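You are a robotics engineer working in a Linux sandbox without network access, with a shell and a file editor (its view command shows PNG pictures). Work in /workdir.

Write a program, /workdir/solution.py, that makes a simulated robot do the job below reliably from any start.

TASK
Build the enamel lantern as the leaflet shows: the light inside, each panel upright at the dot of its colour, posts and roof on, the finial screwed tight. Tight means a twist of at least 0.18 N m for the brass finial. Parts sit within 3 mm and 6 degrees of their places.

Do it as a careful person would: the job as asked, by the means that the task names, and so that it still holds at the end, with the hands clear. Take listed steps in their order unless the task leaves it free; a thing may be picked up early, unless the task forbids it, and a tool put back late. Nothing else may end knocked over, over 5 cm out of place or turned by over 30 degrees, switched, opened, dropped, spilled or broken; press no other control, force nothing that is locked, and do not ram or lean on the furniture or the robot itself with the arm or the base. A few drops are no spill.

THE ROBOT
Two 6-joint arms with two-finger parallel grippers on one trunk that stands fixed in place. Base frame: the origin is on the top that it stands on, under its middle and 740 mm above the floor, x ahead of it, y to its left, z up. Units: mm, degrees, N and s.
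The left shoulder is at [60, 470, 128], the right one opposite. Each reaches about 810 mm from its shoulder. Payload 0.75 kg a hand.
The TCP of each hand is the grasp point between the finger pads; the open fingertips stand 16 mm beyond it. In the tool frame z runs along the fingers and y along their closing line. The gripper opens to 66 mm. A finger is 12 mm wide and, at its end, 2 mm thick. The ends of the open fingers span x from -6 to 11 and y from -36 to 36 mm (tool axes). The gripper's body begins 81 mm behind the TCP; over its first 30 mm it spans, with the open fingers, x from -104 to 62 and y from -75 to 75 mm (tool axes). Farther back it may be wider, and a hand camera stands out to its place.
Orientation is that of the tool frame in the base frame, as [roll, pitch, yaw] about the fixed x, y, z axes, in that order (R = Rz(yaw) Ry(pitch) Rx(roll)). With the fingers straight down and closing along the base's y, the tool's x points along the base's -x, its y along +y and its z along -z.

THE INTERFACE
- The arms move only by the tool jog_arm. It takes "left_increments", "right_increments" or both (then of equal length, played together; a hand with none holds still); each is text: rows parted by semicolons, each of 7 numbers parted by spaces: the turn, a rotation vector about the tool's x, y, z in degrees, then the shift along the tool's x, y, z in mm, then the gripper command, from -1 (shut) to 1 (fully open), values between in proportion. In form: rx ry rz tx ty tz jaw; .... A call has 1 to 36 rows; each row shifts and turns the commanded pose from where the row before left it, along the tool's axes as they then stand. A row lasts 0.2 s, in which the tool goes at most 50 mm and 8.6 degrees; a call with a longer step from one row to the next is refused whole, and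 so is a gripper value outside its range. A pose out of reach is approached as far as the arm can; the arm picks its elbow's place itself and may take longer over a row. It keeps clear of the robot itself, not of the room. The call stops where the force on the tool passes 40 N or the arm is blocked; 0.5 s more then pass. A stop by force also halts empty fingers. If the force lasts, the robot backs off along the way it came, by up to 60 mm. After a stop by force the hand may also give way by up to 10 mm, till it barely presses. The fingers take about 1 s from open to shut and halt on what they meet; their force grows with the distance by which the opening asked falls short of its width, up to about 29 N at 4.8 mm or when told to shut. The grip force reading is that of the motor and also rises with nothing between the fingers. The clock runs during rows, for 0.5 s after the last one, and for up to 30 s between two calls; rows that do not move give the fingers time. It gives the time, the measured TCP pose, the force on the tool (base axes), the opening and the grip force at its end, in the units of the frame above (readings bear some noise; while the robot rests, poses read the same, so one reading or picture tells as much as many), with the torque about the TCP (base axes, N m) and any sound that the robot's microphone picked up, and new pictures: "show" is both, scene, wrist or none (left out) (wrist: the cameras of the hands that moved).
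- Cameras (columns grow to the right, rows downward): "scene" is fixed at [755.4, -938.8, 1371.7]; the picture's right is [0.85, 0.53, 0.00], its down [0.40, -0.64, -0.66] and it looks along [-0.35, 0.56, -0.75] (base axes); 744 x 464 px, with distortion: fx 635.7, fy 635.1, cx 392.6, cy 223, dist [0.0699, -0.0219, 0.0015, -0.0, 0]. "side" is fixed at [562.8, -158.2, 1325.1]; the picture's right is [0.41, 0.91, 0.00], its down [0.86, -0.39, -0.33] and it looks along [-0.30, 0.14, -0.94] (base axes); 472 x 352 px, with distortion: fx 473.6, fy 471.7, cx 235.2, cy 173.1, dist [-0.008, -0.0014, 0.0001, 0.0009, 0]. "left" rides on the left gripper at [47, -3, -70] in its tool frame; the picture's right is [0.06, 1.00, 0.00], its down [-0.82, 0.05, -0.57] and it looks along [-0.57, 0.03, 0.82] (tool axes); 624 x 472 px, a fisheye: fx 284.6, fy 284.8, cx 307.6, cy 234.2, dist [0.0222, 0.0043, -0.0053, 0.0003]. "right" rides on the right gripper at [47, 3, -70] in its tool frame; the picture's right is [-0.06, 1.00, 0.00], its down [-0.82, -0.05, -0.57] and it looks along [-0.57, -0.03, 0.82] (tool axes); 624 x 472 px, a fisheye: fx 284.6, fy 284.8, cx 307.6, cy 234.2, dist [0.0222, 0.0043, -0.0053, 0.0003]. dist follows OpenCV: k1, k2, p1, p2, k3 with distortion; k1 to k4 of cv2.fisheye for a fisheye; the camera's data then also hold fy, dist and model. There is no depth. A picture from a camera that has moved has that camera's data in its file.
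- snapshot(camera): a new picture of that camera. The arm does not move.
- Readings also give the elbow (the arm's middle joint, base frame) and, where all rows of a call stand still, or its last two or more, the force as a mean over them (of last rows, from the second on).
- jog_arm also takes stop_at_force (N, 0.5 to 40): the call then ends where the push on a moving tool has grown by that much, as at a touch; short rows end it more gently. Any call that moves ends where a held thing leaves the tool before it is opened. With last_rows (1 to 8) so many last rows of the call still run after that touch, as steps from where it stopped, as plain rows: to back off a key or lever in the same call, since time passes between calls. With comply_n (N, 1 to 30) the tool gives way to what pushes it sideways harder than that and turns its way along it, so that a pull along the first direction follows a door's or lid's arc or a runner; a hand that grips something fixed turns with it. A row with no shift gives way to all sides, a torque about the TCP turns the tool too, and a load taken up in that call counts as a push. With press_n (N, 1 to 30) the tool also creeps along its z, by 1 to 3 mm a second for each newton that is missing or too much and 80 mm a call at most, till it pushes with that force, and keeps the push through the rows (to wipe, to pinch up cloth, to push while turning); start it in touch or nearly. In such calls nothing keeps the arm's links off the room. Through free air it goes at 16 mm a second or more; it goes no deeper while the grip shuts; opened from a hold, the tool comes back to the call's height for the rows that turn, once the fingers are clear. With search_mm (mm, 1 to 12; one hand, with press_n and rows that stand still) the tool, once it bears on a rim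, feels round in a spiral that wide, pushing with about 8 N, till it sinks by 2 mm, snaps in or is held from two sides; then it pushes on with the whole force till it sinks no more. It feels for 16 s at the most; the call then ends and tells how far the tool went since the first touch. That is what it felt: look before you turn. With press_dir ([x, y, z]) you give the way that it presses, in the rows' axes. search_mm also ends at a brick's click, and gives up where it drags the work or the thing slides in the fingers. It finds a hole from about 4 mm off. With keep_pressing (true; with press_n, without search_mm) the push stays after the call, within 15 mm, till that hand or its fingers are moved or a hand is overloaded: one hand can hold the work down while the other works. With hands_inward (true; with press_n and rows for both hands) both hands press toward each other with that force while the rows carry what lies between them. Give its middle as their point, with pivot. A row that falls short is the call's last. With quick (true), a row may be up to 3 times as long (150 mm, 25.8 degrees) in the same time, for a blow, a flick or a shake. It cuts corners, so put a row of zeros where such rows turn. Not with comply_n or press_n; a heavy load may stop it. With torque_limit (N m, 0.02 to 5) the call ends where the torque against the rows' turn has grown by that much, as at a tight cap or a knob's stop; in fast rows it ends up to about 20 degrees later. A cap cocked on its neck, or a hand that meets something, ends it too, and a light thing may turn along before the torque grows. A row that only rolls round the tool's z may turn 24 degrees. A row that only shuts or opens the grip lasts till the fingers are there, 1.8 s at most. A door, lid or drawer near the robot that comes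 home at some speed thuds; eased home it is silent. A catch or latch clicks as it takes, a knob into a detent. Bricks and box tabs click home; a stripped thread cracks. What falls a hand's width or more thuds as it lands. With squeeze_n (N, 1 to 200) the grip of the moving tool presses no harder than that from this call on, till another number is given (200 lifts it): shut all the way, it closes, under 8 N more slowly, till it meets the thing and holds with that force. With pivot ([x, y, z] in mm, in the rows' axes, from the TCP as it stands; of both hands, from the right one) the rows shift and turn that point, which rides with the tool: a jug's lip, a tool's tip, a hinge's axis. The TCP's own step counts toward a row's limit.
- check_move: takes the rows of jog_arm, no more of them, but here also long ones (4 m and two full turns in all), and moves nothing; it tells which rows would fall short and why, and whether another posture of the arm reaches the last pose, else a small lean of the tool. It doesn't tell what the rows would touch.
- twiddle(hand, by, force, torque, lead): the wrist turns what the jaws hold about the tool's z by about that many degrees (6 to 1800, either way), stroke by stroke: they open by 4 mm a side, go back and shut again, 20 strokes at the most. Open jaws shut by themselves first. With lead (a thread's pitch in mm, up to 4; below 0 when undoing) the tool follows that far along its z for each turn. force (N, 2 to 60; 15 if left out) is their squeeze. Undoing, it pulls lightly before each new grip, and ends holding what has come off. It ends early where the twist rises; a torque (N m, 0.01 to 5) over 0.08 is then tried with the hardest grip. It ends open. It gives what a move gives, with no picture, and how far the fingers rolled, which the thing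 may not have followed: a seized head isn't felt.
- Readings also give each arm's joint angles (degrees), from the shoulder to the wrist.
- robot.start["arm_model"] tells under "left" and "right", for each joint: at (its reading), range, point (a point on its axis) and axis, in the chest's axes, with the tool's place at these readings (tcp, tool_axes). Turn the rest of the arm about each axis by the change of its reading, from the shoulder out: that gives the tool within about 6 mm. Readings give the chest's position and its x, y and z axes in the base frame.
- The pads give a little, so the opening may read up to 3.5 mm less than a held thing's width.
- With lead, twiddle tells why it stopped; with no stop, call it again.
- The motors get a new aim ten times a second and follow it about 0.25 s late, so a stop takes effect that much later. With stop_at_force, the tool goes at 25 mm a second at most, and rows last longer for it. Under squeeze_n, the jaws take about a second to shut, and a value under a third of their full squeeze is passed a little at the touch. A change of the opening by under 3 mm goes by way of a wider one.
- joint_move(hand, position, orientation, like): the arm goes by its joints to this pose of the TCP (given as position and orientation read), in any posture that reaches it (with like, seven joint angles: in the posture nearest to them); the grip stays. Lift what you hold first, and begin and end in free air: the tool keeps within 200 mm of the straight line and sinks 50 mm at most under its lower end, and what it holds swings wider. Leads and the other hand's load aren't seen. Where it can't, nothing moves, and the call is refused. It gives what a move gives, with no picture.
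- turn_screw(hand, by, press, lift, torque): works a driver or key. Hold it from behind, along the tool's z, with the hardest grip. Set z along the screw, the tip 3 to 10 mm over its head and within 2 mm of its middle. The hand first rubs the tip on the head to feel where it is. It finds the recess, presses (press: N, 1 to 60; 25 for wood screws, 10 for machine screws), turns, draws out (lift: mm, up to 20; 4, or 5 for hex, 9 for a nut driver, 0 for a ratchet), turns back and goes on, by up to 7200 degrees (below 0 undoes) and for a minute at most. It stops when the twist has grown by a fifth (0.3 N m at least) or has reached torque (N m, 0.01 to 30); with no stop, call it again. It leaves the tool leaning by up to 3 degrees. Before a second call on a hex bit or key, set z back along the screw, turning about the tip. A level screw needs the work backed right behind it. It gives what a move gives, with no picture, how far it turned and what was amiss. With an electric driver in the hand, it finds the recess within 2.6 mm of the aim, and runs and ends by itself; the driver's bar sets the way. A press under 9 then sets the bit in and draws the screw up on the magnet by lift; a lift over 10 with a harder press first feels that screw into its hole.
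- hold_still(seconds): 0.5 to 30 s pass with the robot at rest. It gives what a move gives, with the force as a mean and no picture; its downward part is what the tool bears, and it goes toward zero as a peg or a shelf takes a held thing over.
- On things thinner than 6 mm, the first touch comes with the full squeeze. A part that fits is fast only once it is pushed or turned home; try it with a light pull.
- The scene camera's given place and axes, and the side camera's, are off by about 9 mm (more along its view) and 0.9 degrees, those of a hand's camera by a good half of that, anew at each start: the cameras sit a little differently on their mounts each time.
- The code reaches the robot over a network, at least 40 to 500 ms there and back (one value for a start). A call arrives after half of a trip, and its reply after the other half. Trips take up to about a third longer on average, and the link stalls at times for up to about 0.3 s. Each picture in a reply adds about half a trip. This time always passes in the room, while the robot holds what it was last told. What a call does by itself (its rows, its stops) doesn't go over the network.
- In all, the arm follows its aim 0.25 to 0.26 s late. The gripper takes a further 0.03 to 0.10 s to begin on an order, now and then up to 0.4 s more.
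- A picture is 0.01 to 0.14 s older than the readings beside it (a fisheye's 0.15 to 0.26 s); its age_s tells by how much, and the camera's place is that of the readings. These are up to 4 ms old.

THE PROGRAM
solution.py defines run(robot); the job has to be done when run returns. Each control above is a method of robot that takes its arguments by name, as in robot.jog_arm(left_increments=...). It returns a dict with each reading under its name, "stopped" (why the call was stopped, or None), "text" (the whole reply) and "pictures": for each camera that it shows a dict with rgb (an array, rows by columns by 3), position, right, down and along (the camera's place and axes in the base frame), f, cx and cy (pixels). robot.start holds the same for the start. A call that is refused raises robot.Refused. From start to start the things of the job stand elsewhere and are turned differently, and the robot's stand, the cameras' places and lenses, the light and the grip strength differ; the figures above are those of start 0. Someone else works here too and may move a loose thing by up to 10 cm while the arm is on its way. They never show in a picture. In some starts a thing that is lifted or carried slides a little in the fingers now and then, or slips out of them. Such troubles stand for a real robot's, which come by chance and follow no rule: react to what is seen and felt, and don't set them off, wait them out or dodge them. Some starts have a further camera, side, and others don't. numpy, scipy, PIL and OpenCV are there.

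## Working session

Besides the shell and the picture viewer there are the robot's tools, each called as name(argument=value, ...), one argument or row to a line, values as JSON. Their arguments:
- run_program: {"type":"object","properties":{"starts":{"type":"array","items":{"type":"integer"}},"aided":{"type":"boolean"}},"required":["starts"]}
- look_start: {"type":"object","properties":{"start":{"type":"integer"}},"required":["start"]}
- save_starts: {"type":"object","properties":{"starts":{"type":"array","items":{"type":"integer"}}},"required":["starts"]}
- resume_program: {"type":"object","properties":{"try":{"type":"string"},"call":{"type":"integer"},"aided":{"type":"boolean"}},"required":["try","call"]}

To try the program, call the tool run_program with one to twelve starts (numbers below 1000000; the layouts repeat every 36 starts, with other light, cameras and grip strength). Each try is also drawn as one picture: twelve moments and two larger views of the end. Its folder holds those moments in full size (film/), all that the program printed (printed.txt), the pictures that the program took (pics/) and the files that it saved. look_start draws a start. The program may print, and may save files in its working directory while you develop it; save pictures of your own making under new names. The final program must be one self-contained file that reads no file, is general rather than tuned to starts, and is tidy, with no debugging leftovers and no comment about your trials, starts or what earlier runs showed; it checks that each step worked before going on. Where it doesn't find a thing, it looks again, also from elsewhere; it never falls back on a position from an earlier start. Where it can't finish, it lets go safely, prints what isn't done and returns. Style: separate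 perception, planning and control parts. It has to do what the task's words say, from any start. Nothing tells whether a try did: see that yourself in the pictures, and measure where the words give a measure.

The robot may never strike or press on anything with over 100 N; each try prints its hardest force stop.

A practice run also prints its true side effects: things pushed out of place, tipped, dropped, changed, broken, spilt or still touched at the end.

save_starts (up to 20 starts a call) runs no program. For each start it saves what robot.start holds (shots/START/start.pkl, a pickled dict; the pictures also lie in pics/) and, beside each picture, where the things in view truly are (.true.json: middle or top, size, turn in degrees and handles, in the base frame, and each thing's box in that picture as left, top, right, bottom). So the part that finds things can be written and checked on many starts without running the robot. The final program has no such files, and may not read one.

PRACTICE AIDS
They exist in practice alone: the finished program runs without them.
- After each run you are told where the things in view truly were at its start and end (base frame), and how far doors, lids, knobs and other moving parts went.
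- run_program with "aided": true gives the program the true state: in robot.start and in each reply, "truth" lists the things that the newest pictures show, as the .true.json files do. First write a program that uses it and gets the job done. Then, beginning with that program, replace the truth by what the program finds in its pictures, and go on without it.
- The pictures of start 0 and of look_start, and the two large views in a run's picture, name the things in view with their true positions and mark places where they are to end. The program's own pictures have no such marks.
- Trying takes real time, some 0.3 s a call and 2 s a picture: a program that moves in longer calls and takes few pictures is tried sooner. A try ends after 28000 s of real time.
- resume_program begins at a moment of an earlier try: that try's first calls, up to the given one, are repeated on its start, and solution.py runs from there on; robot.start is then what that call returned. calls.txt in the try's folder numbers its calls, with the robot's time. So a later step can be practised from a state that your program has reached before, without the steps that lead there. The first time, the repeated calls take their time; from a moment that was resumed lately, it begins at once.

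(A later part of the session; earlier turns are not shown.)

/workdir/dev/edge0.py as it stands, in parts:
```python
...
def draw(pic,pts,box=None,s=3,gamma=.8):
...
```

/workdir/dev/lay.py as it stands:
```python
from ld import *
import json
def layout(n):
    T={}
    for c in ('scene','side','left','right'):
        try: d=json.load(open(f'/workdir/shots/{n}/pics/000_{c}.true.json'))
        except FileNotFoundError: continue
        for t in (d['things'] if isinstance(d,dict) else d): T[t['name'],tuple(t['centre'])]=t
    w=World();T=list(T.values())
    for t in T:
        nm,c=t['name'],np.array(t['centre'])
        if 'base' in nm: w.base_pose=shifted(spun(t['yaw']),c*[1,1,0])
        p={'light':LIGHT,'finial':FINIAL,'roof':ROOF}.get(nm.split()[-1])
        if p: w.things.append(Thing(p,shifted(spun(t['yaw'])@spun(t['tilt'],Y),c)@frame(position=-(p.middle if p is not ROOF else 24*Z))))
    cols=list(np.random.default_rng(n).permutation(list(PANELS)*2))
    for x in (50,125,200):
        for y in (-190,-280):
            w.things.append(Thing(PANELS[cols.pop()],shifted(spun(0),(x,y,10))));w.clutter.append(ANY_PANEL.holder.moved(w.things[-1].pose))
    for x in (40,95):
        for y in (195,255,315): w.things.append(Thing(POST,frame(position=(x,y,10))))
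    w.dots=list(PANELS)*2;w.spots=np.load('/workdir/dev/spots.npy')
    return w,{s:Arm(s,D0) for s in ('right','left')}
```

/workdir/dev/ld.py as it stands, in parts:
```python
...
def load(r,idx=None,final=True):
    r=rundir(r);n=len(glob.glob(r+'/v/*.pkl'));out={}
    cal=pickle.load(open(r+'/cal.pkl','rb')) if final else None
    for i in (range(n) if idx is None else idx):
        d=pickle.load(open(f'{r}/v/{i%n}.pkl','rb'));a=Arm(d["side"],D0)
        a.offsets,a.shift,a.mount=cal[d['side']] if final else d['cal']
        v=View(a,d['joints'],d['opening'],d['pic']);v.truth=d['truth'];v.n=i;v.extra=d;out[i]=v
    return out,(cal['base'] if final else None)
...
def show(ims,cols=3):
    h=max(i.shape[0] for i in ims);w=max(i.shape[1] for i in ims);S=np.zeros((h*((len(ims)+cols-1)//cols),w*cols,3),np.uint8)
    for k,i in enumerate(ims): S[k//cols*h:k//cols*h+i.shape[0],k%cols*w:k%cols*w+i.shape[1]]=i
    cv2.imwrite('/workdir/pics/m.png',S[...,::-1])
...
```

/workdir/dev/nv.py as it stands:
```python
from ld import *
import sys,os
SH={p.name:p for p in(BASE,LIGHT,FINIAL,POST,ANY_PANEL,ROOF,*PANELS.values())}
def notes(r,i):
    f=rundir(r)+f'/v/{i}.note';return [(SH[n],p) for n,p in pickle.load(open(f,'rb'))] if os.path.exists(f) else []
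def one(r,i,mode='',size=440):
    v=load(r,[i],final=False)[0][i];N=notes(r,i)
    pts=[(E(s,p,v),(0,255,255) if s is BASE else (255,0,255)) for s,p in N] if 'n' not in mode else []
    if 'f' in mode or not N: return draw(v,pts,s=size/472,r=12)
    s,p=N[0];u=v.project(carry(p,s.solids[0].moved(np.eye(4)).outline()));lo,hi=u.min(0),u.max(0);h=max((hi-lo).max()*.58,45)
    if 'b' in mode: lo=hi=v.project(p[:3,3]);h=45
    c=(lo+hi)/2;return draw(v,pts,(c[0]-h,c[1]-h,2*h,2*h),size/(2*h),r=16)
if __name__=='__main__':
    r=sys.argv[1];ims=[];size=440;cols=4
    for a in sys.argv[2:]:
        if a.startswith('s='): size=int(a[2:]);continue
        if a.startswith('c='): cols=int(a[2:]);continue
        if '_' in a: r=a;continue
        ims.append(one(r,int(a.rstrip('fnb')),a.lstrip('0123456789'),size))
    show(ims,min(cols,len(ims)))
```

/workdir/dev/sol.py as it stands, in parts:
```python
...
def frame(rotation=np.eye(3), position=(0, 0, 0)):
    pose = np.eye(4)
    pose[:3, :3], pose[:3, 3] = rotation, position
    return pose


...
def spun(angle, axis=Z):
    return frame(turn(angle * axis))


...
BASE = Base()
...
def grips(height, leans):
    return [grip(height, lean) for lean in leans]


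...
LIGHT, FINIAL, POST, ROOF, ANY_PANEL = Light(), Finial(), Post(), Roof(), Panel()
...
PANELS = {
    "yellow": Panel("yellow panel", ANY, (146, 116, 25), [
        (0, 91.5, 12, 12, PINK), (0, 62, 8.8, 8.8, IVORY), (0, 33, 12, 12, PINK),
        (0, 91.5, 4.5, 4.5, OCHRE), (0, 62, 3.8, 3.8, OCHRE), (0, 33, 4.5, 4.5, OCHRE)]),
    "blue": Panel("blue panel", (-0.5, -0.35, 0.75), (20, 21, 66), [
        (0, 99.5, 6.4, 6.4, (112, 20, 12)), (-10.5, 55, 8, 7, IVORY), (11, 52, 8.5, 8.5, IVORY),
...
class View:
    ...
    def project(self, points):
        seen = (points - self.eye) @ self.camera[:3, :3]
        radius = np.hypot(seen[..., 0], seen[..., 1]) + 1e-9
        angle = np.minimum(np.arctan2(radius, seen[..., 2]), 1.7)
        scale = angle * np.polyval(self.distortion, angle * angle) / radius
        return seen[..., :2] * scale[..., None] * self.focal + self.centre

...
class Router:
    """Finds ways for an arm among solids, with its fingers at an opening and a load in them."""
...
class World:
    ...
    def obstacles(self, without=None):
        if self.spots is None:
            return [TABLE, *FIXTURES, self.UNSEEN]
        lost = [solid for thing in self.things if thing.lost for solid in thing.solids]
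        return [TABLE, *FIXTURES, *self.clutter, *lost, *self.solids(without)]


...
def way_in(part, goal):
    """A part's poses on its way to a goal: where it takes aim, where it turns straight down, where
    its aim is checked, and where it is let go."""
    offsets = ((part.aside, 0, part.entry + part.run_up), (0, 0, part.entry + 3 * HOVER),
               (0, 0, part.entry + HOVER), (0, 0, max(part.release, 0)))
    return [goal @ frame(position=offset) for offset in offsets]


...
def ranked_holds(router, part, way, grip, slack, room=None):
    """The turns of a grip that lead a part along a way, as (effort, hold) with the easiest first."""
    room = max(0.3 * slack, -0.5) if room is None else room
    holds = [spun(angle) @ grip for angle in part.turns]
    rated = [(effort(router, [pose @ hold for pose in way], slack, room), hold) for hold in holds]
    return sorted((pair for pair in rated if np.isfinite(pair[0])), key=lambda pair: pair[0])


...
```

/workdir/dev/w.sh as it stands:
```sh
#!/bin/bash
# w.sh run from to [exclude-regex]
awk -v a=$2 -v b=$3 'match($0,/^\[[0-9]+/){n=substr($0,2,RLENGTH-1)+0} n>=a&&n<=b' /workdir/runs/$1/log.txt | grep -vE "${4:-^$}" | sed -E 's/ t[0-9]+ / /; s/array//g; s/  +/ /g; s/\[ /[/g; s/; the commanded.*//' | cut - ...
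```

```bash
cd /workdir; cat > dev/t80.py <<'E'
from lay import *
import sys
w,A=layout(7)
part=PANELS['teal']
G=grips(102,(0,8,-10))+grips(105,(15,-20))
w.things=[]
for slack in (5,2):
 for x in (130,180,230,265,300):
  row=[]
  for y in (-130,-90,-45,0,30,45,90,130):
    w.base_pose=frame(position=(x,y,0));cnt={'R':0,'L':0,'-':0}
    for b in range(0,360,20):
        seat=spun(b)@frame(position=(BASE.SLOT,0,BASE.PLATE));way=way_in(part,w.base_pose@seat)
        w.base_pose=frame(position=(x,y,0))@spun(b-30)
        ok=lambda s:any(ranked_holds(Router(A[s],w.obstacles(),50),part,way,g,slack) for g in G)
        cnt['R' if ok('right') else 'L' if ok('left') else '-']+=1
        w.base_pose=frame(position=(x,y,0))
    row.append('%2d/%2d/%2d'%tuple(cnt.values()))
  print(slack,x,*row,sep='   ',flush=True)
E
cd dev; time python3 t80.py; cd ..; python3 dev/sm.py 036_start112 036_start119 036_start123 036_start125 036_start114 036_start121 | cut -c1-420
```

```text
5   130   18/ 0/ 0   18/ 0/ 0   18/ 0/ 0   18/ 0/ 0   18/ 0/ 0   18/ 0/ 0    6/12/ 0    4/14/ 0
5   180   18/ 0/ 0   18/ 0/ 0   18/ 0/ 0   18/ 0/ 0   18/ 0/ 0   18/ 0/ 0    7/11/ 0    5/13/ 0
5   230   18/ 0/ 0   18/ 0/ 0   18/ 0/ 0   18/ 0/ 0   18/ 0/ 0   18/ 0/ 0    6/12/ 0    5/13/ 0
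5   265   18/ 0/ 0   18/ 0/ 0   18/ 0/ 0   18/ 0/ 0   18/ 0/ 0   10/ 8/ 0    6/12/ 0    4/14/ 0
5   300   18/ 0/ 0   18/ 0/ 0   18/ 0/ 0   18/ 0/ 0    9/ 9/ 0    7/11/ 0    6/12/ 0    4/14/ 0
2   130   18/ 0/ 0   18/ 0/ 0   18/ 0/ 0   18/ 0/ 0   18/ 0/ 0   18/ 0/ 0    7/11/ 0    6/12/ 0
2   180   18/ 0/ 0   18/ 0/ 0   18/ 0/ 0   18/ 0/ 0   18/ 0/ 0   18/ 0/ 0    7/11/ 0    5/13/ 0
2   230   18/ 0/ 0   18/ 0/ 0   18/ 0/ 0   18/ 0/ 0   18/ 0/ 0   18/ 0/ 0    6/12/ 0    5/13/ 0
2   265   18/ 0/ 0   18/ 0/ 0   18/ 0/ 0   18/ 0/ 0   18/ 0/ 0   13/ 5/ 0    6/12/ 0    4/14/ 0
2   300   18/ 0/ 0   18/ 0/ 0   18/ 0/ 0   18/ 0/ 0   13/ 5/ 0    7/11/ 0    6/12/ 0    4/14/ 0
== 036_start112
34 v30 ligh .85/1.2 R49 (-0.6,0.0) (-0.7,-0.9) (0.1,1.9) (0.7,1.0) T162 (0.8,0.5) H-0.3 R0.77/0.76 b0.66/167
48 v38 yell .59/1.0 R8 (0.9,-4.3) (-2.7,3.0) (3.1,0.5) (1.5,0.2) (-1.5,-1.8) (-1.6,-1.5) T7 (1.4,0.1) (1.1,-0.3) (-1.1,0.5) T7 (1.4,-0.4) (0.7,3.1) (0.1,0.2) (1.0,0.7) T6 (0.6,-0.0) H0.3 R0.74/1.01 b0.85/231
75 v55 blue .78/.83 R10 (-5.3,-5.2) (5.0,2.9) (-0.1,0.5) T5 (0.2,0.8) H-0.1 R0.70/0.83 b0.80/105
87 v62 teal .38/.66 R8 (1.9,0.3) (-2.2,0.9) (2.4,-1.3) (-2.3,1.1) (2.8,-0.4) (0.4,0.1) T2 (0.3,-0.3) H0.8 R0.54/0.80 b0.86/173
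102 v72 teal .30/.67 R8 (-1.3,-0.9) (4.1,-0.0) (0.1,0.7) T3 (-0.3,-0.1) H0.2 R0.53/0.76 b0.79/154
114 v79 blue .61/.72 R8 (2.0,-0.2) (-2.1,-2.9) (-0.3,-1.1) (-1.9,0.2) (-0.4,0.8) T4 (0.1,0.3) H0.6 R0.54/0.63 b0.75/139
128 v88 yell .71/1.0 R8 (-0.3,1.9) (1.4,-2.5) (0.9,-1.2) (0.2,-1.2) T2 (-0.5,0.7) H0.8 R0.65/0.94 b0.76/101
 [142 v98 leans 0 0 -0 0 0 0]145 v99 post .83/.88 L35 (15.1,6.8) (5.4,-5.8) (0.7,-1.7) (0.5,-1.6) (0.2,-1.3) T17 (-0.4,-3.8) H14.4 R0.80/0.59 b0.68/52
159 v108 post .84/.61 L25 (10.9,-0.1) (7.5,0.1) (-0.1,-1.2) (-0.1,0.2) T16 (0.1,-1.4) H12.2 R0.59/0.58 b0.68/63
172 v116 post .83/.61 L25 (8.3,3.6) (7.9,-0.1) (-1.2,0.0) (-0.5,1.0) (-0.4,1.9) (3.1,1.0) (-0.3,-0.1) T17 (0.7,1.2) H12.6 R0.47/0.51 b0.60/52
188 v127 post .82/.66 L25 (12.9,2.5) (5.9,0.8) (-0.0,-0.4) T17 (-0.3,-2.8) H10.0 R0.76/0.63 b0.61/46
200 v134 post .79/.65 L35 (11.0,-6.5) (7.2,1.0) (-0.6,1.0) (0.6,-0.1) T16 (0.0,1.0) H12.4 R0.74/0.82 b0.69/30
213 v142 post .78/.76 L35 (12.6,-3.1) (8.6,0.1) (-1.7,2.7) (1.7,-3.7) (-0.3,-2.2) (1.1,-0.7) T18 (0.2,-0.3) H12.6 R0.83/0.90 b0.42/14
 [229 v154 leans 1 1 -6 -1 1 -0] [240 v158 leans 1 0 0 0 0 -0]244 v160 roof 1.6/.93 L16 (-1.6,-0.6) (1.6,-0.1) (-0.8,0.2) T50 (-2.4,-1.2) (1.9,-0.2) (1.0,-0.5) T46 (0.4,0.2) H5.8 !!258 v168 the roof does not go all the way in b0.54/71
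 [270 v174 leans 2 1 0 1 1 -0] [281 v178 leans 0 0 0 0 1 0]285 v180 roof 1.6/.94 L15 (1.9,-1.8) (-1.4,-0.5) (-0.1,-0.2) T44 (0.5,0.8) H2.1 R1.35/0.94 b0.57/74
307 v196 fini .63/.73 R0 (1.8,2.4) (-0.2,0.4) T2 (-0.4,0.0) T2 (0.7,0.3) (1.1,0.1) (1.4,-0.1) (2.5,3.5) (1.3,1.3) T6 (-0.8,-2.0) (0.3,-1.5) (-1.8,-1.5) T1 (0.4,-0.7) H1.5 R0.45/0.76 b0.71/85
 <STOPPED stopped in row 4 (right hand): the torqu> <twist 0.12 0.09 26.0 None> <twist 0.2 0.09 25.7 None> <twist 0.27 0.09 25.6 None> <twist 0.21 0.09 26.0 None> <twist 0.25 0.09 26.0 None> <twist 0.19 0.09 26.0 None> <twist 0.2 0.09 26.6 None> <twist 0.07 0.09 26.1 None> <twist 0.1 0.09 25.9 None> <twist 0.2 0.09 25.9 None> <twist 0.11 0.08 26.1 None> <twist 0.16 0.08 25.8 None> <twist 0.2 0.08 25.7 None> <twist 0.
 <END real 1780 cpu 117>
== 036_start119
34 v30 ligh .77/1.2 R48 (-0.1,-1.2) (0.6,-0.1) (0.1,1.3) (-0.1,1.4) (-0.9,1.0) T161 (-0.5,1.7) H-0.6 R0.62/0.86 b0.74/196
49 v39 yell .67/.97 R1 (0.1,-5.5) (-0.0,6.6) (0.5,-1.2) (-1.1,-0.3) (0.3,-0.2) T2 (-0.6,-0.7) H2.6 R0.79/0.91 b0.80/176
63 v48 blue .69/.87 R1 (-2.8,-4.8) (3.7,4.8) (-0.4,0.2) T7 (-0.8,-0.1) T8 (2.1,0.9) (0.4,1.0) T4 (-0.5,0.7) H1.4 R0.67/0.78 b0.79/145
82 v58 teal .39/.75 R8 (1.8,1.0) (-1.8,-1.0) (0.7,0.4) T4 (-0.8,-0.5) H-0.5 R0.52/0.74 b0.84/180
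94 v65 teal .60/.82 R1 (-2.4,-1.5) (0.7,-1.5) (0.7,0.9) (0.3,1.2) T3 (0.4,-1.2) H1.2 R0.55/0.70 b0.76/140
107 v73 blue .61/.74 R8 (-1.5,-1.2) (-2.1,-1.7) (0.1,-0.2) T3 (0.5,1.0) H0.5 R0.55/0.78 b0.81/159
119 v80 yell .77/.86 R11 (-0.1,1.0) (2.2,-3.5) (-0.9,-0.4) T2 (0.1,-0.4) H0.7 R0.81/1.06 b0.67/139
 [132 v89 leans -4 0 0 0 -0 0] [143 v93 leans 0 0 0 -0 -0 0]146 v94 post .83/.90 L36 (14.3,0.8) (8.6,0.8) (-1.1,0.2) (0.3,-0.4) T18 (0.3,0.6) H13.5 R0.82/0.56 b0.66/59
159 v102 post .84/.59 L25 (15.0,-0.0) (6.6,-1.9) (-1.1,0.3) (2.0,0.6) (0.3,-1.1) T15 (0.8,-0.8) H11.2 R0.78/0.68 b0.75/74
173 v111 post .79/.56 L26 (12.2,1.5) (5.7,1.3) (-0.1,0.2) T17 (-0.5,2.1) H11.3 R0.67/0.52 b0.72/60
185 v118 post .80/.63 L25 (12.8,0.9) (7.3,-0.3) (-0.1,0.9) T17 (-0.6,-1.1) H8.1 R0.80/0.60 b0.59/42
197 v125 post .78/.61 L25 (13.1,-0.2) (9.4,-0.4) (-0.6,0.1) T17 (-0.7,1.4) H12.0 R0.72/0.52 b0.68/49
209 v132 post .79/.64 L35 (12.2,-2.4) (6.3,-2.9) (0.6,2.0) (1.1,-3.1) (0.1,1.6) (2.2,0.1) (0.3,-1.4) T18 (-0.6,-4.1) H13.2 R0.62/0.74 b0.57/27
 [226 v145 leans 0 -0 -2 0 0 -0] [237 v149 leans 0 -0 -0 0 -0 -0]241 v151 roof 1.6/.95 L15 (2.7,-2.8) (-1.5,-0.2) (0.4,-1.1) (1.2,-0.5) T48 (-0.0,0.6) H13.7 !!251 v157 the roof does not go all the way in b0.65/72
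 [263 v163 leans 1 0 0 1 0 -1]267 v165 roof 1.6/.93 L15 (0.5,-2.2) (1.0,1.0) (-0.1,-0.1) T45 (-1.1,-0.5) H1.8 R1.37/0.93 b0.60/77
289 v181 fini .68/.92 R0 (-0.4,-0.7) (-0.2,0.5) T1 (0.2,0.0) H1.7 R0.53/0.71 b0.81/112
 <STOPPED stopped in row 35 (right hand): the torq> <twist 0.11 0.07 26.0 None> <twist 0.17 0.07 25.7 None> <twist 0.22 0.07 25.8 None> <twist 0.25 0.07 25.8 None> <twist 0.16 0.07 25.8 None> <twist 0.22 0.07 26.0 None> <twist 0.21 0.07 26.2 None> <twist 0.12 0.07 26.2 None> <twist 0.1 0.07 26.1 None> <twist 0.11 0.07 25.8 None> <twist 0.12 0.08 26.6 None> <twist 0.08 0.08 26.3 None> <twist 0.1 0.08 25.8 None> <twist
 <END real 1706 cpu 111>
== 036_start123
34 v30 ligh .53/1.2 R47 (-1.0,-2.3) (1.2,0.4) (-0.9,1.4) (-0.2,-0.4) T165 (-1.5,-0.2) (0.3,-0.4) T162 (0.9,2.0) H0.7 R0.63/0.67 b0.77/195
52 v40 yell .68/.88 R11 (-0.5,-6.4) (-0.8,4.2) (0.4,0.9) T7 (0.0,1.5) (-0.3,0.5) T6 (0.1,0.2) H1.9 R0.80/1.01 b0.69/89
68 v49 blue .72/.88 R0 (-7.2,-3.6) (6.8,3.8) (-1.7,0.2) (2.1,-1.4) (-0.6,-1.9) (1.9,-0.7) T7 (0.5,-2.0) (0.2,-0.3) T7 (3.3,1.7) (1.1,-0.7) (0.8,1.4) T6 (-0.6,-0.4) H-0.8 R0.68/0.88 b0.77/161
92 v64 teal .63/.84 R1 (0.6,0.9) (-0.2,-0.6) T7 (1.8,1.4) (-0.5,-0.2) T6 (-0.3,-0.7) H1.8 R0.56/0.75 b0.79/165
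107 v72 teal .35/.69 R8 (-1.2,-1.9) (1.1,0.6) (-0.2,-0.6) T1 (-0.5,0.6) H0.2 R0.45/0.60 b0.83/191
119 v79 blue .64/.76 R8 (2.0,-1.5) (-3.2,1.8) (-1.4,0.3) (-1.8,-0.3) (1.1,0.7) T3 (0.6,-0.1) H1.2 R0.68/0.90 b0.85/169
133 v88 yell .78/.89 R11 (1.9,-1.6) (-1.2,-1.8) (0.5,0.9) T3 (-0.3,0.8) H-0.1 R0.82/0.94 b0.67/143
 [146 v97 leans -0 3 0 7 -0 6] [173 v103 leans 0 0 0 -0 0 5] [184 v107 leans -0 0 0 -0 -0 -0]187 v108 post .82/.82 L36 (11.9,2.3) (6.6,-1.0) (1.5,-0.5) (-0.8,-0.4) T21 (6.4,0.5) (-0.5,-0.1) T19 (0.5,1.7) H14.3 R0.95/0.83 b0.60/52
205 v118 post .85/.63 L25 (14.3,-1.3) (5.7,1.6) (2.0,-0.4) (-1.8,-0.2) (0.2,1.0) T23 (8.8,2.7) (0.7,-2.1) (-1.3,-0.9) (-0.1,-0.6) T16 (0.2,-2.6) H11.2 R0.28/0.45 b0.78/67
225 v131 post .80/.69 L25 (11.7,2.8) (5.6,0.5) (0.7,0.6) T17 (0.6,1.7) H12.9 R0.66/0.54 b0.76/68
237 v138 post .82/.64 L25 (14.0,1.1) (6.6,0.9) (-0.3,-1.1) (-1.6,0.1) (0.3,1.0) T22 (8.8,0.5) (-0.1,-1.8) (0.9,-1.1) (1.0,-1.1) (0.6,-0.4) T22 (7.3,4.8) (1.9,0.4) (0.9,2.5) T23 (4.6,1.2) (-0.6,-1.0) T24 (7.1,4.6) (0.5,-0.0) (0.6,0.4) (0.7,1.5) T24 (4.4,0.6) (-1.1,-2.2) (0.2,-0.7) T24 (4.9,-0.9) (1.9,-1.4) (0.5,1.4) (-0.2,1.8) (-0.3,1.8) (-1.4,0.5) T16 (-0.6,1.8) H12.8 R0.00/0.09 [287 v172 leans -7 0 7 -0 -0 0] !!287 
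295 v178 post .79/.65 L35 (15.9,4.3) (8.0,-0.7) (-1.4,0.2) (-0.5,-0.7) T17 (-0.6,-3.6) H13.5 R0.79/0.84 b0.54/27
308 v186 post .80/.69 L35 (14.5,-4.1) (6.7,-0.0) (-1.6,0.4) (-0.5,0.1) T18 (-0.6,1.2) H9.4 R0.67/0.79 b0.52/20
321 v194 post .77/.70 <STOPPED stopped in row 12 (left hand): the force> !!323 v194 the left arm stopped in row 12 (left hand): the force on the tool passed its limit at 41 N (the readings are from after the stop); the commanded pose is now the measured one
327 v197 post .77/.70 <staging left [330.  90.   0.] 90.0>339 v200 post .81/.65 L25 (14.1,-4.2) (5.1,2.2) (-0.1,-1.0) T16 (-0.8,-0.0) H11.4 R0.69/0.34 b0.62/60
 [352 v209 leans -8 0 -7 0 0 0] [371 v214 leans 0 0 -7 -0 -0 -0] [382 v218 leans 0 0 -0 0 -0 0]386 v220 roof 1.6/.91 L16 (0.8,-0.8) (0.3,-1.6) (0.4,0.9) T45 (-0.9,-0.2) H2.2 R1.32/0.93 b0.62/80
408 v236 fini .68/.96 R0 (1.9,-1.9) (-2.3,0.8) (0.4,1.3) (-0.4,0.7) T2 (-0.1,-0.6) H2.3 R0.52/0.66 b0.78/118
 <STOPPED stopped in row 36 (right hand): the torq> <twist 0.19 0.08 25.8 None> <twist 0.3 0.08 25.7 None> <twist 0.29 0.08 25.8 None> b0.84/111
 <END real 1877 cpu 133>
== 036_start125
34 v30 ligh .77/1.1 R51 (-1.5,1.6) (0.5,-0.6) T164 (-0.8,1.8) H-0.2 R0.59/0.69 b0.72/180
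46 v36 yell .66/.84 R11 (-0.5,-1.9) (1.1,2.8) (-1.5,0.1) (0.4,0.1) T5 (-0.6,-0.3) H2.8 R0.82/0.86 b0.83/160
59 v44 blue .62/.74 R0 (-9.5,-2.1) (4.0,5.5) (0.7,0.5) T2 (-0.7,0.7) H1.8 R0.68/0.77 b0.84/154
71 v51 teal .23/.64 R8 (2.6,1.2) (-1.8,1.5) (-2.1,0.0) (3.0,0.9) (-1.7,-1.4) (-2.1,-0.0) T4 (-0.1,1.1) H1.8 R0.22/1.04 b0.78/188
86 v61 teal .72/.75 R10 (-0.1,0.7) (0.2,-0.0) T3 (-0.3,0.0) H-1.3 R0.55/0.53 b0.72/182
97 v67 blue .60/.67 R8 (-1.8,-0.1) (-2.0,-0.4) (-2.1,-0.1) (-2.1,0.4) (4.0,-1.0) (-2.0,-1.2) T3 (-0.2,-1.2) H1.8 R0.56/0.75 b0.76/153
112 v77 yell .80/.84 R11 (1.1,0.2) (0.1,-2.7) (-0.4,-1.4) (0.2,-0.7) T3 (0.4,-0.9) H-0.5 R0.81/1.07 b0.65/138
 [126 v87 leans -7 -0 7 0 -7 3] [161 v94 leans 1 -0 -0 0 0 0]164 v95 post .83/.79 L25 (15.3,-0.3) (6.8,-1.1) (-0.9,1.2) (1.3,-1.0) (1.3,-0.9) (-2.0,0.9) (1.6,-1.2) T16 (0.9,0.7) H11.6 R0.89/0.64 b0.56/66
180 v106 post .85/.69 L25 (14.0,-2.3) (6.2,2.6) (2.8,1.0) (0.2,0.6) T17 (0.4,-1.3) H9.9 R0.79/0.62 b0.71/68
193 v114 post .78/.56 L15 (13.5,-1.3) (7.5,2.5) (-2.1,0.2) (-1.2,-1.2) (-0.6,-0.9) T23 (5.3,-3.0) (0.6,0.5) T15 (-0.0,1.1) H9.9 R0.34/0.44 b0.70/105
211 v125 post .82/.71 L25 (14.9,2.4) (6.1,0.0) (-0.6,-1.5) (-1.6,0.0) (0.4,0.8) T17 (-0.6,-0.4) H11.6 R0.80/0.63 b0.66/50
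225 v134 post .77/.67 L25 (12.1,-7.0) (5.7,0.4) (-0.3,-0.2) T17 (-0.1,0.8) H12.4 R0.79/0.60 b0.70/52
237 v141 post .77/.74 L36 (14.7,-0.7) (9.0,-1.0) (0.8,-3.3) (-1.2,-0.9) (0.9,-1.3) (0.8,-2.1) (2.0,-1.0) T23 (8.2,-0.3) (1.0,-3.0) (1.9,3.2) (0.4,-0.6) T25 (8.2,3.9) (0.2,-1.5) (2.4,0.4) (0.6,0.4) T24 (6.3,-1.2) (-0.3,-1.2) T16 (2.0,-0.7) H10.6 R-0.03/0.11 [270 v164 leans -2 -0 -7 0 1 6] !!270 v164 a post is gone from the lantern b0.47/18
278 v170 post .77/.80 <staging left [270.  90.   0.] 90.0>290 v173 post .83/.70 L25 (14.6,-1.7) (5.9,-0.3) (1.3,-0.8) (0.0,0.4) T17 (-1.1,-0.7) H11.3 R0.71/0.44 b0.65/76
 [304 v183 leans 0 -0 -7 0 0 8] [323 v188 leans -0 0 0 -0 1 -0]327 v190 roof 1.6/.95 L15 (-1.1,0.8) (0.9,0.0) (-0.1,-0.1) T45 (-1.3,-0.5) H1.6 R1.27/0.96 b0.63/77
349 v206 fini .63/.74 R0 (-2.0,3.3) (0.7,-1.4) (0.4,0.1) T1 (-0.7,-0.8) H1.7 R0.54/0.62 b0.78/107
 <STOPPED stopped in row 34 (right hand): the torq> <twist 0.17 0.07 25.8 None> <twist 0.24 0.07 25.8 None> <twist 0.24 0.07 26.1 None> <twist 0.17 0.07 26.3 None> <twist 0.2 0.07 26.1 None> <twist 0.13 0.07 26.1 None> <twist 0.2 0.07 26.3 None> <twist 0.13 0.07 25.7 None> <twist 0.18 0.07 25.6 None> <twist 0.22 0.07 25.7 None> <twist 0.19 0.07 25.8 None> <twist 0.28 0.07 25.5 None> <twist 0.26 0.07 25.7 None> <twist
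 <END real 1860 cpu 123>
== 036_start114
34 v30 ligh .81/1.2 R48 (0.4,-1.9) (0.2,1.2) (-1.0,0.0) T163 (0.5,1.4) H-0.1 R0.67/0.77 b0.71/187
48 v37 teal .75/.76 R11 (0.4,-4.8) (0.6,1.4) (0.4,-1.8) (-0.1,-0.3) T3 (0.2,-0.7) H0.9 R0.55/0.80 b0.73/116
61 v45 yell .65/.87 R1 (1.5,-2.8) (2.6,0.9) (-0.2,0.6) T2 (-0.3,-0.2) H1.3 R0.80/0.95 b0.77/152
73 v52 blue .78/.82 R11 (-0.9,-0.0) (1.2,-0.6) (-0.3,0.3) T5 (-0.3,0.4) H2.1 R0.54/0.65 b0.80/115
85 v59 blue .62/.73 R8 (-0.1,-4.7) (0.4,-0.8) T4 (-0.6,0.7) H2.1 R0.58/0.63 b0.83/172
96 v65 yell .72/.99 R8 (-1.4,-2.2) (-2.5,0.7) (0.8,-0.3) T2 (-0.5,-0.7) H-0.8 R0.61/1.03 b0.78/155
108 v72 teal .71/.80 R11 (-1.8,0.8) (0.5,1.0) (0.0,-1.2) (-0.2,0.4) T3 (-0.0,0.1) H-0.2 R0.61/0.79 b0.70/140
 [122 v82 leans 7 7 -7 0 0 0] [150 v88 leans 0 -0 0 0 0 -0]153 v89 post .84/.80 L25 (15.1,6.3) (7.0,-3.1) (1.9,0.7) (0.6,-0.1) T13 (-0.3,-2.0) H8.1 R0.86/0.58 b0.71/90
166 v97 post .85/.73 L25 (15.4,-0.6) (7.9,-0.5) (0.3,0.0) T17 (0.4,-1.5) H12.1 R0.68/0.69 b0.79/62
178 v104 post .81/.70 L26 (10.2,6.9) (7.1,-0.7) (0.6,-1.1) (1.2,-0.6) (0.8,1.0) T18 (0.0,1.4) H13.1 R0.82/0.68 b0.76/74
192 v113 post .83/.74 L25 (14.4,2.3) (7.1,-2.1) (1.3,0.1) (0.6,-0.1) T19 (-0.1,-2.8) H14.2 R0.72/0.67 b0.60/48
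205 v121 post .79/.73 L35 (10.8,-4.5) (6.2,0.9) (0.9,0.1) T17 (-0.3,1.6) H9.4 R0.83/0.69 b0.70/27
217 v128 post .78/.79 L36 (16.2,1.3) (6.3,-1.9) (-0.5,0.0) T18 (-1.5,-3.5) H11.0 R0.84/0.80 b0.70/32
 [230 v137 leans 1 -0 0 -3 -1 0] [241 v141 leans 0 -0 0 -3 -0 0] [252 v145 leans 0 -0 0 1 0 -0]256 v147 roof 1.6/.99 L16 (-1.0,-2.0) (1.4,0.3) (-0.4,0.6) T46 (-0.9,-0.5) H2.1 R1.25/0.97 b0.68/76
278 v163 fini .00/-0.0 !!278 v163 the finial is not where it was
289 v172 fini .80/.97 <staging right [ 270. -180.    0.] 25.0>301 v175 fini .62/.78 R1 (2.4,-0.8) (0.6,1.1) (1.1,0.7) (0.6,-0.9) T2 (0.9,-1.1) (-0.6,-0.7) T2 (1.1,0.1) (1.5,1.4) T7 (-0.8,0.3) (-1.9,-2.2) T2 (-0.2,2.1) T7 (1.2,-2.8) (-0.6,-1.1) (1.9,-0.5) (0.4,-1.5) T2 (-1.1,0.9) (-2.7,0.4) T7 (1.8,0.3) T7 (0.9,4.0) (-1.2,4.1) T7 (-1.1,-4.4) (2.0,-2.0) (3.3,-3.1) (0.1,-4.0) T7 (-3.3,0.8) T7 (5.3,-1.1) (2.8,-0.6) T7 (-
 R2 (-3.3,4.2) (4.2,0.1) (-0.6,-0.1) T4 (-0.2,-1.4) (-0.2,0.5) T2 (0.1,-0.1) H2.2 R0.55/0.69 b0.79/115
 <STOPPED stopped in row 36 (right hand): the torq> <twist 0.3 0.07 26.1 None> <twist 0.33 0.07 26.2 None> b0.76/91
 <END real 1823 cpu 123>
== 036_start121
34 v30 ligh .85/1.1 R49 (1.0,0.7) (0.2,-0.8) (-0.6,-0.3) T164 (-1.1,1.1) H0.2 R0.75/0.80 b0.65/171
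47 v37 yell .67/.71 R11 (2.3,-5.0) (1.0,4.7) (-2.3,0.2) (1.3,-1.4) (0.6,-1.1) (0.5,0.4) T6 (-0.9,0.2) H-0.2 R0.83/0.87 b0.70/112
62 v47 blue .72/.72 R0 (-4.9,-5.3) (1.0,1.6) (-1.1,0.2) (-1.2,0.5) (-0.9,0.9) (1.2,-0.6) T6 (-0.3,0.6) H1.4 R0.66/0.68 b0.77/162
77 v57 teal .70/.69 R1 (-0.6,1.6) (0.7,-0.5) T1 (0.1,-0.3) H0.3 R0.55/0.67 b0.80/168
88 v63 teal .47/.62 R8 (-4.5,-0.1) (3.1,-0.8) (0.9,-0.6) T4 (-0.3,0.5) H0.9 R0.52/0.62 b0.83/186
100 v70 blue .51/.61 R8 (-0.3,-0.5) (-1.1,0.0) (2.0,0.1) (-1.4,-1.4) (1.7,-0.7) (-1.2,-0.1) T3 (0.9,-0.1) H0.9 R0.56/0.76 b0.79/175
115 v80 yell .80/.74 R10 (0.1,1.2) (0.1,-3.3) (-0.1,0.1) T4 (0.6,-0.2) H0.4 R0.86/0.80 b0.55/117
 [128 v89 leans 0 7 0 7 -0 0] [147 v94 leans 0 -0 -1 -0 -0 0]150 v95 post .85/.71 L25 (12.9,3.9) (6.8,1.7) (0.8,-0.8) (-0.5,-0.1) T20 (8.8,1.6) (-1.7,-0.7) (-1.1,0.2) T17 (0.2,0.4) H12.5 R0.79/0.71 b0.60/77
168 v106 post .85/.75 L25 (13.9,3.0) (7.1,-3.8) (0.1,0.4) T17 (0.4,-1.1) H10.0 R0.80/0.75 b0.76/74
180 v113 post .79/.70 L25 (16.2,-0.7) (5.9,2.0) (-1.4,1.9) (-0.6,0.1) T17 (-0.2,1.8) H10.0 R0.83/0.66 b0.68/64
193 v121 post .82/.76 L25 (13.3,-1.4) (5.9,1.4) (-1.3,0.2) (0.4,-0.3) T16 (-0.4,-0.6) H12.3 R0.83/0.69 b0.68/49
206 v129 post .80/.76 L35 (12.8,-5.9) (6.8,1.5) (-0.5,0.1) T17 (-0.6,0.8) H11.9 R0.85/0.65 b0.59/33
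218 v136 post .80/.81 L35 (11.2,2.1) (5.7,-2.9) (0.5,0.1) T23 (6.8,0.3) (-1.2,-0.4) (-0.5,0.8) T23 (8.4,1.9) (-1.0,3.1) (-0.6,1.8) (-1.1,1.8) (0.1,2.9) (-0.7,1.8) T23 (4.7,0.4) (-2.2,-0.8) (-1.8,-1.4) T17 (-1.3,-1.4) H12.7 R0.76/0.66 b0.39/17
 [249 v157 leans 0 0 -8 -1 0 2] [268 v162 leans 1 0 0 -0 0 1]272 v164 roof 1.7/1.0 L15 (2.4,-4.1) (-1.7,0.8) (1.4,0.4) (0.8,0.2) T45 (-0.9,-0.3) H1.5 R1.34/1.03 b0.64/77
295 v181 fini .35/.18 !!295 v181 the finial is not where it was
306 v190 fini .71/.64 R0 (2.7,-2.6) (-1.1,1.5) (-1.6,1.8) (0.4,0.2) T2 (0.2,-0.3) T2 (-0.8,-1.4) H2.3 R0.43/0.52 b0.85/119
 <STOPPED stopped in row 34 (right hand): the torq> <twist 0.07 0.07 25.9 None> <twist 0.1 0.07 25.8 None> <twist 0.26 0.07 25.2 None> <twist 0.3 0.07 25.2 None> b0.81/94
 <END real 1619 cpu 140>
real	0m7.650s
user	0m7.754s
sys	0m0.044s
```

```bash
cd /workdir; dev/w.sh 036_start125 236 268 'jog|truth' 130 ; cd dev; python3 nv.py 036_start125 144 149 150 153 157 159 160 161 s=420 c=4
```

```text
[237 v141] pick post 0.77 0.74 [0.04 -0.03 0. -0.84 -0.16 -0.55]
[238 v141] at grasp [0.16 -0.13 0.15 -1.22 -0.12 -0.38]
[240 v142] held 14.6 0.68 0.69 [61.2 0.39 90.23] [-0.21 0.04 0.31]
[240 v142] insert post left [93.59 13.34 97.64 -38.81 76.35 112.62] 35.51
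[241 v143] held 14.5 0.71 0.66 [60.75 0.27 90.8 ] [0.23 0.17 -0.2 ]
[241 v143] base 0.73 63.84 108 [1.59 -0.62 -0.93 -0.27 1.03 -1.05]
[241 v143] seen [14.66 -0.74 42.41]
[242 v144] held 14.5 0.67 0.62 [60.7 0.28 90.81] [0.03 0.06 0.02]
[242 v144] base 0.69 44.95 77 [-0.07 -0.08 -0.1 0.05 -0.17 0.18]
[242 v144] seen [8.98 -0.99 28.95]
[243 v145] held 14.5 0.64 0.6 [60.73 0.38 90.78] [-0.06 0.03 0.01]
[243 v145] base 0.74 44.73 77 [-0.35 -0. 0.72 -1.25 0.59 1.38]
[243 v145] seen [0.79 -3.28 27.06]
[244 v146] held 14.5 0.73 0.61 [60.71 0.43 90.79] [-0.02 0.04 0. ]
[244 v146] base 0.77 45.76 74 [-0.01 -0.05 -0.02 -0.19 0.37 -0.05]
[244 v146] seen [-1.16 -0.88 28.1 ]
[245 v147] held 14.5 0.69 0.62 [60.71 0.42 90.75] [0.01 0.03 0.03]
[245 v147] base 0.76 44.07 76 [0.01 0.04 -0.15 0.17 0.18 0.08]
[245 v147] seen [0.88 -1.29 28.47]
[246 v148] held 14.5 0.69 0.6 [60.73 0.4 90.73] [0.02 0.01 0.01]
[246 v148] base 0.73 41.22 75 [0.06 -0.04 0.1 0.32 -0.11 -0.11]
[246 v148] seen [0.8 -2.11 28.11]
[247 v149] held 14.5 0.69 0.59 [60.69 0.41 90.77] [0.01 0.01 -0.01]
[247 v149] base 0.8 40.5 71 [-0.04 0.02 -0.13 -0.16 -0.15 -0.25]
[247 v149] seen [1.98 -0.97 27.51]
[248 v149] tried [-0.04 -4.84 23.39] [-2.0, -2.2, 10.5]
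[250 v150] held 14.5 0.51 0.53 [60.12 1.16 90.96] [-0.1 0.68 0.17]
[250 v150] base 0.62 36.28 72 [0.31 0.02 -0.55 0.78 -0.37 -0.12]
[250 v150] seen [8.16 -0.29 30.1 ]
[251 v150] LEANS {60: 0, 120: -4, 0: 0, 180: 6, 300: 0, 240: 0}
[251 v151] held 14.5 0.65 0.56 [59.9 1.54 91.16] [-0.16 0.22 -0.04]
[251 v151] base 0.6 35.11 78 [-0.34 -0. 0.69 -0.48 0.36 0.36]
[251 v151] seen [1.02 -3. 27.32]
[252 v151] LEANS {60: 0, 120: -6, 0: 0, 180: 6, 300: 0, 240: 0}
[252 v152] held 14.5 0.67 0.57 [59.83 1.56 91.21] [-0. 0.04 -0. ]
[252 v152] base 0.55 34.27 71 [0.37 -0.17 0.17 1.92 -1.8 -2.16]
[252 v152] seen [1.86 3.22 29.92]
[253 v153] held 14.5 0.74 0.57 [59.61 1.59 91.88] [0.16 0.27 -0.43]
[253 v153] base 0.47 33.69 78 [0.2 0.03 0.19 0.11 -0.39 -0.06]
[253 v153] seen [0.41 -0.6 28.07]
[254 v153] tried [-1.95 -4.21 24.67] [-2.4, -1.5, 11.9]
[256 v154] held 14.5 0.6 0.53 [61.62 1.77 89.45] [-0.4 -0.52 0.88]
[256 v154] base 0.54 29.1 67 [-0.09 -0.01 0.02 -0.1 -0.35 -0.49]
[256 v154] seen [8.25 3.93 30.33]
[257 v155] held 14.5 0.69 0.57 [61.23 2.14 89.8 ] [-0.12 0.28 -0.07]
[257 v155] base 0.54 31.02 76 [-0.34 -0.15 0.15 -0.72 1.7 1.91]
[257 v155] seen [0.21 -1.54 26.47]
[258 v156] held 14.5 0.58 0.54 [61.22 2.13 89.77] [0. 0.04 0.04]
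[258 v156] base 0.57 29.91 72 [-0.13 0.23 -0.26 -1.15 0.71 0.68]
[258 v156] seen [2.43 0.43 28.01]
[259 v157] held 14.5 0.69 0.58 [61.16 2.12 89.82] [0.02 0.04 -0.01]
[259 v157] base 0.6 31.61 77 [-0.02 -0.1 0.18 0.15 0.14 -0.12]
[259 v157] seen [0.64 0.42 28.95]
[260 v157] tried [-1.14 -3.85 23.6 ] [-1.4, -0.8, 11.7]
[262 v158] held 14.5 0.6 0.47 [61.08 2.96 89.54] [-0.34 0.43 0.26]
[262 v158] base 0.47 22.63 66 [0.03 0.23 -0.21 -0.51 -0.23 0.47]
[262 v158] seen [6.29 -1.25 28.97]
[263 v159] held 14.5 0.68 0.55 [60.96 2.97 89.61] [0.05 0.1 0.01]
[263 v159] base 0.55 34.1 80 [-0.02 -0.22 0.25 0.89 0.01 -0.54]
[263 v159] seen [-0.28 -1.22 28.98]
[264 v159] tried [0.66 -0.74 16.17] [-1.0, 1.9, 3.5]
[265 v160] held 14.5 0.64 0.51 [60.55 3.15 90.04] [0.02 0.21 -0.13]
[265 v160] base 0.54 17.77 37 [-0.24 0.38 -0.33 -1.64 -0.25 2.42]
[265 v160] seen [1.99 -0.68 10.61]
[265 v160] home [1.99 -0.68 10.61] [0.3, -1.6, 3.1] 0.53
[267 v161] base 0.69 54.21 101 [0.1 -0.43 0. 1.43 0.09 -2.68]
[267 v161] RELEASED -0.03 0.11 [-0.21 0.07 0.03 0.11 -0.01 -0.34]
```

View /workdir/pics/m.png

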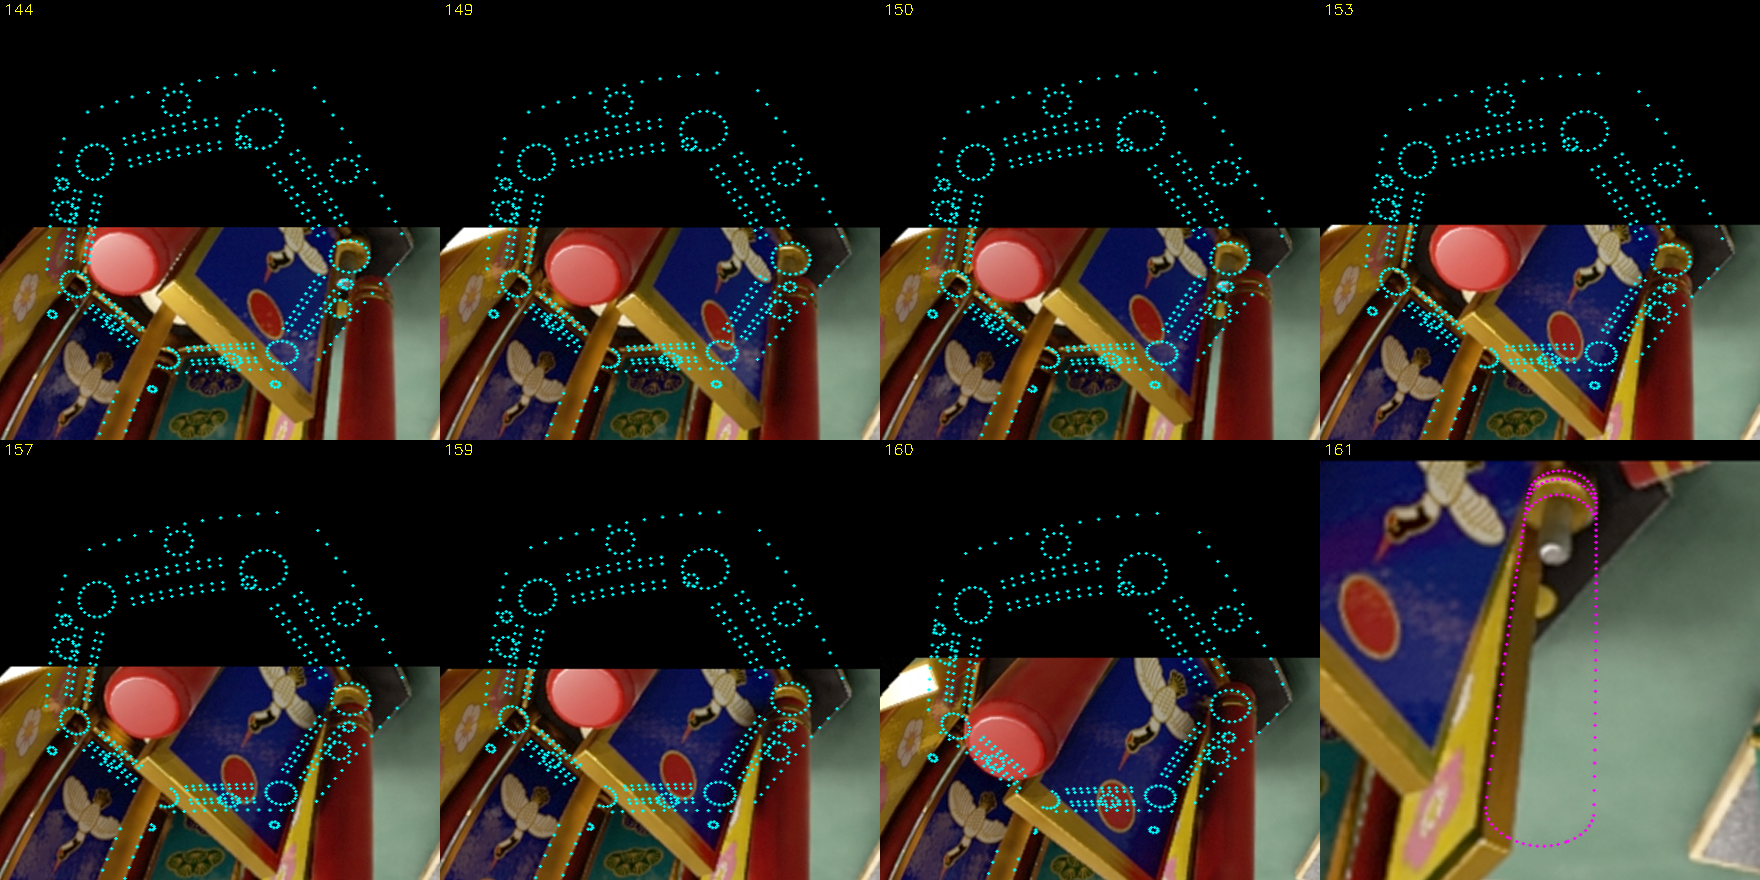

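```bash
cd /workdir/dev; cat tr.py; cat > z1.py <<'E'
from nv import *
r=sys.argv[1];ims=[]
for i in map(int,sys.argv[2:]):
    v=load(r,[i],final=False)[0][i];N=notes(r,i)
    p=[p for s,p in N if s is POST][-1];c=v.project(p[:3,3]);h=36
    ims.append(draw(v,[],(c[0]-h,c[1]-h*.6,2*h,2*h),400/(2*h),r=16))
show(ims,4)
E
python3 z1.py 036_start125 144 149 150 153 157 159 160 161; python3 tr.py 036_start125 base,post 159; python3 tr.py 036_start125 base,post 160;  python3 tr.py 036_start125 base,post 161
```

```text
import pickle,sys,numpy as np
r=sys.argv[1]
for i in sys.argv[3:]:
    d=pickle.load(open(f'/workdir/runs/{r}/v/{i}.pkl','rb'));T=d['truth'];T=T['things'] if isinstance(T,dict) else T
    print(i,'; '.join(f"{t['name'].split()[0]} {t['centre']} y{t['yaw']:.0f} t{t['tilt']}" for t in T if any(k in t['name'] for k in sys.argv[2].split(','))).replace('.0',''))
159 lantern [168, 2, 94] y97 t0; red [229, -24, 83] y-41 t0; red [115, -37, 83] y-144 t0; red [108, 29, 83] y-173 t0; red [176, -63, 83] y-114 t0; red [221, 41, 83] y-128 t0; red [155, 68, 112] y-41 t6
160 lantern [168, 2, 94] y97 t0; red [229, -24, 83] y-41 t0; red [115, -37, 83] y-144 t0; red [108, 29, 83] y-173 t0; red [176, -63, 83] y-114 t0; red [221, 41, 83] y-128 t0; red [152, 69, 96] y-40 t6
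161 lantern [168, 2, 94] y97 t0; red [229, -24, 83] y-41 t0; red [115, -37, 83] y-144 t0; red [108, 29, 83] y-173 t0; red [176, -63, 83] y-114 t0; red [221, 41, 83] y-128 t0; red [115, 122, 22] y39 t94Traceback (most recent call last):
  File "/workdir/dev/z1.py", line 5, in <module>
    p=[p for s,p in N if s is POST][-1];c=v.project(p[:3,3]);h=36
      ~~~~~~~~~~~~~~~~~~~~~~~~~~~~~^^^^
IndexError: list index out of range
```

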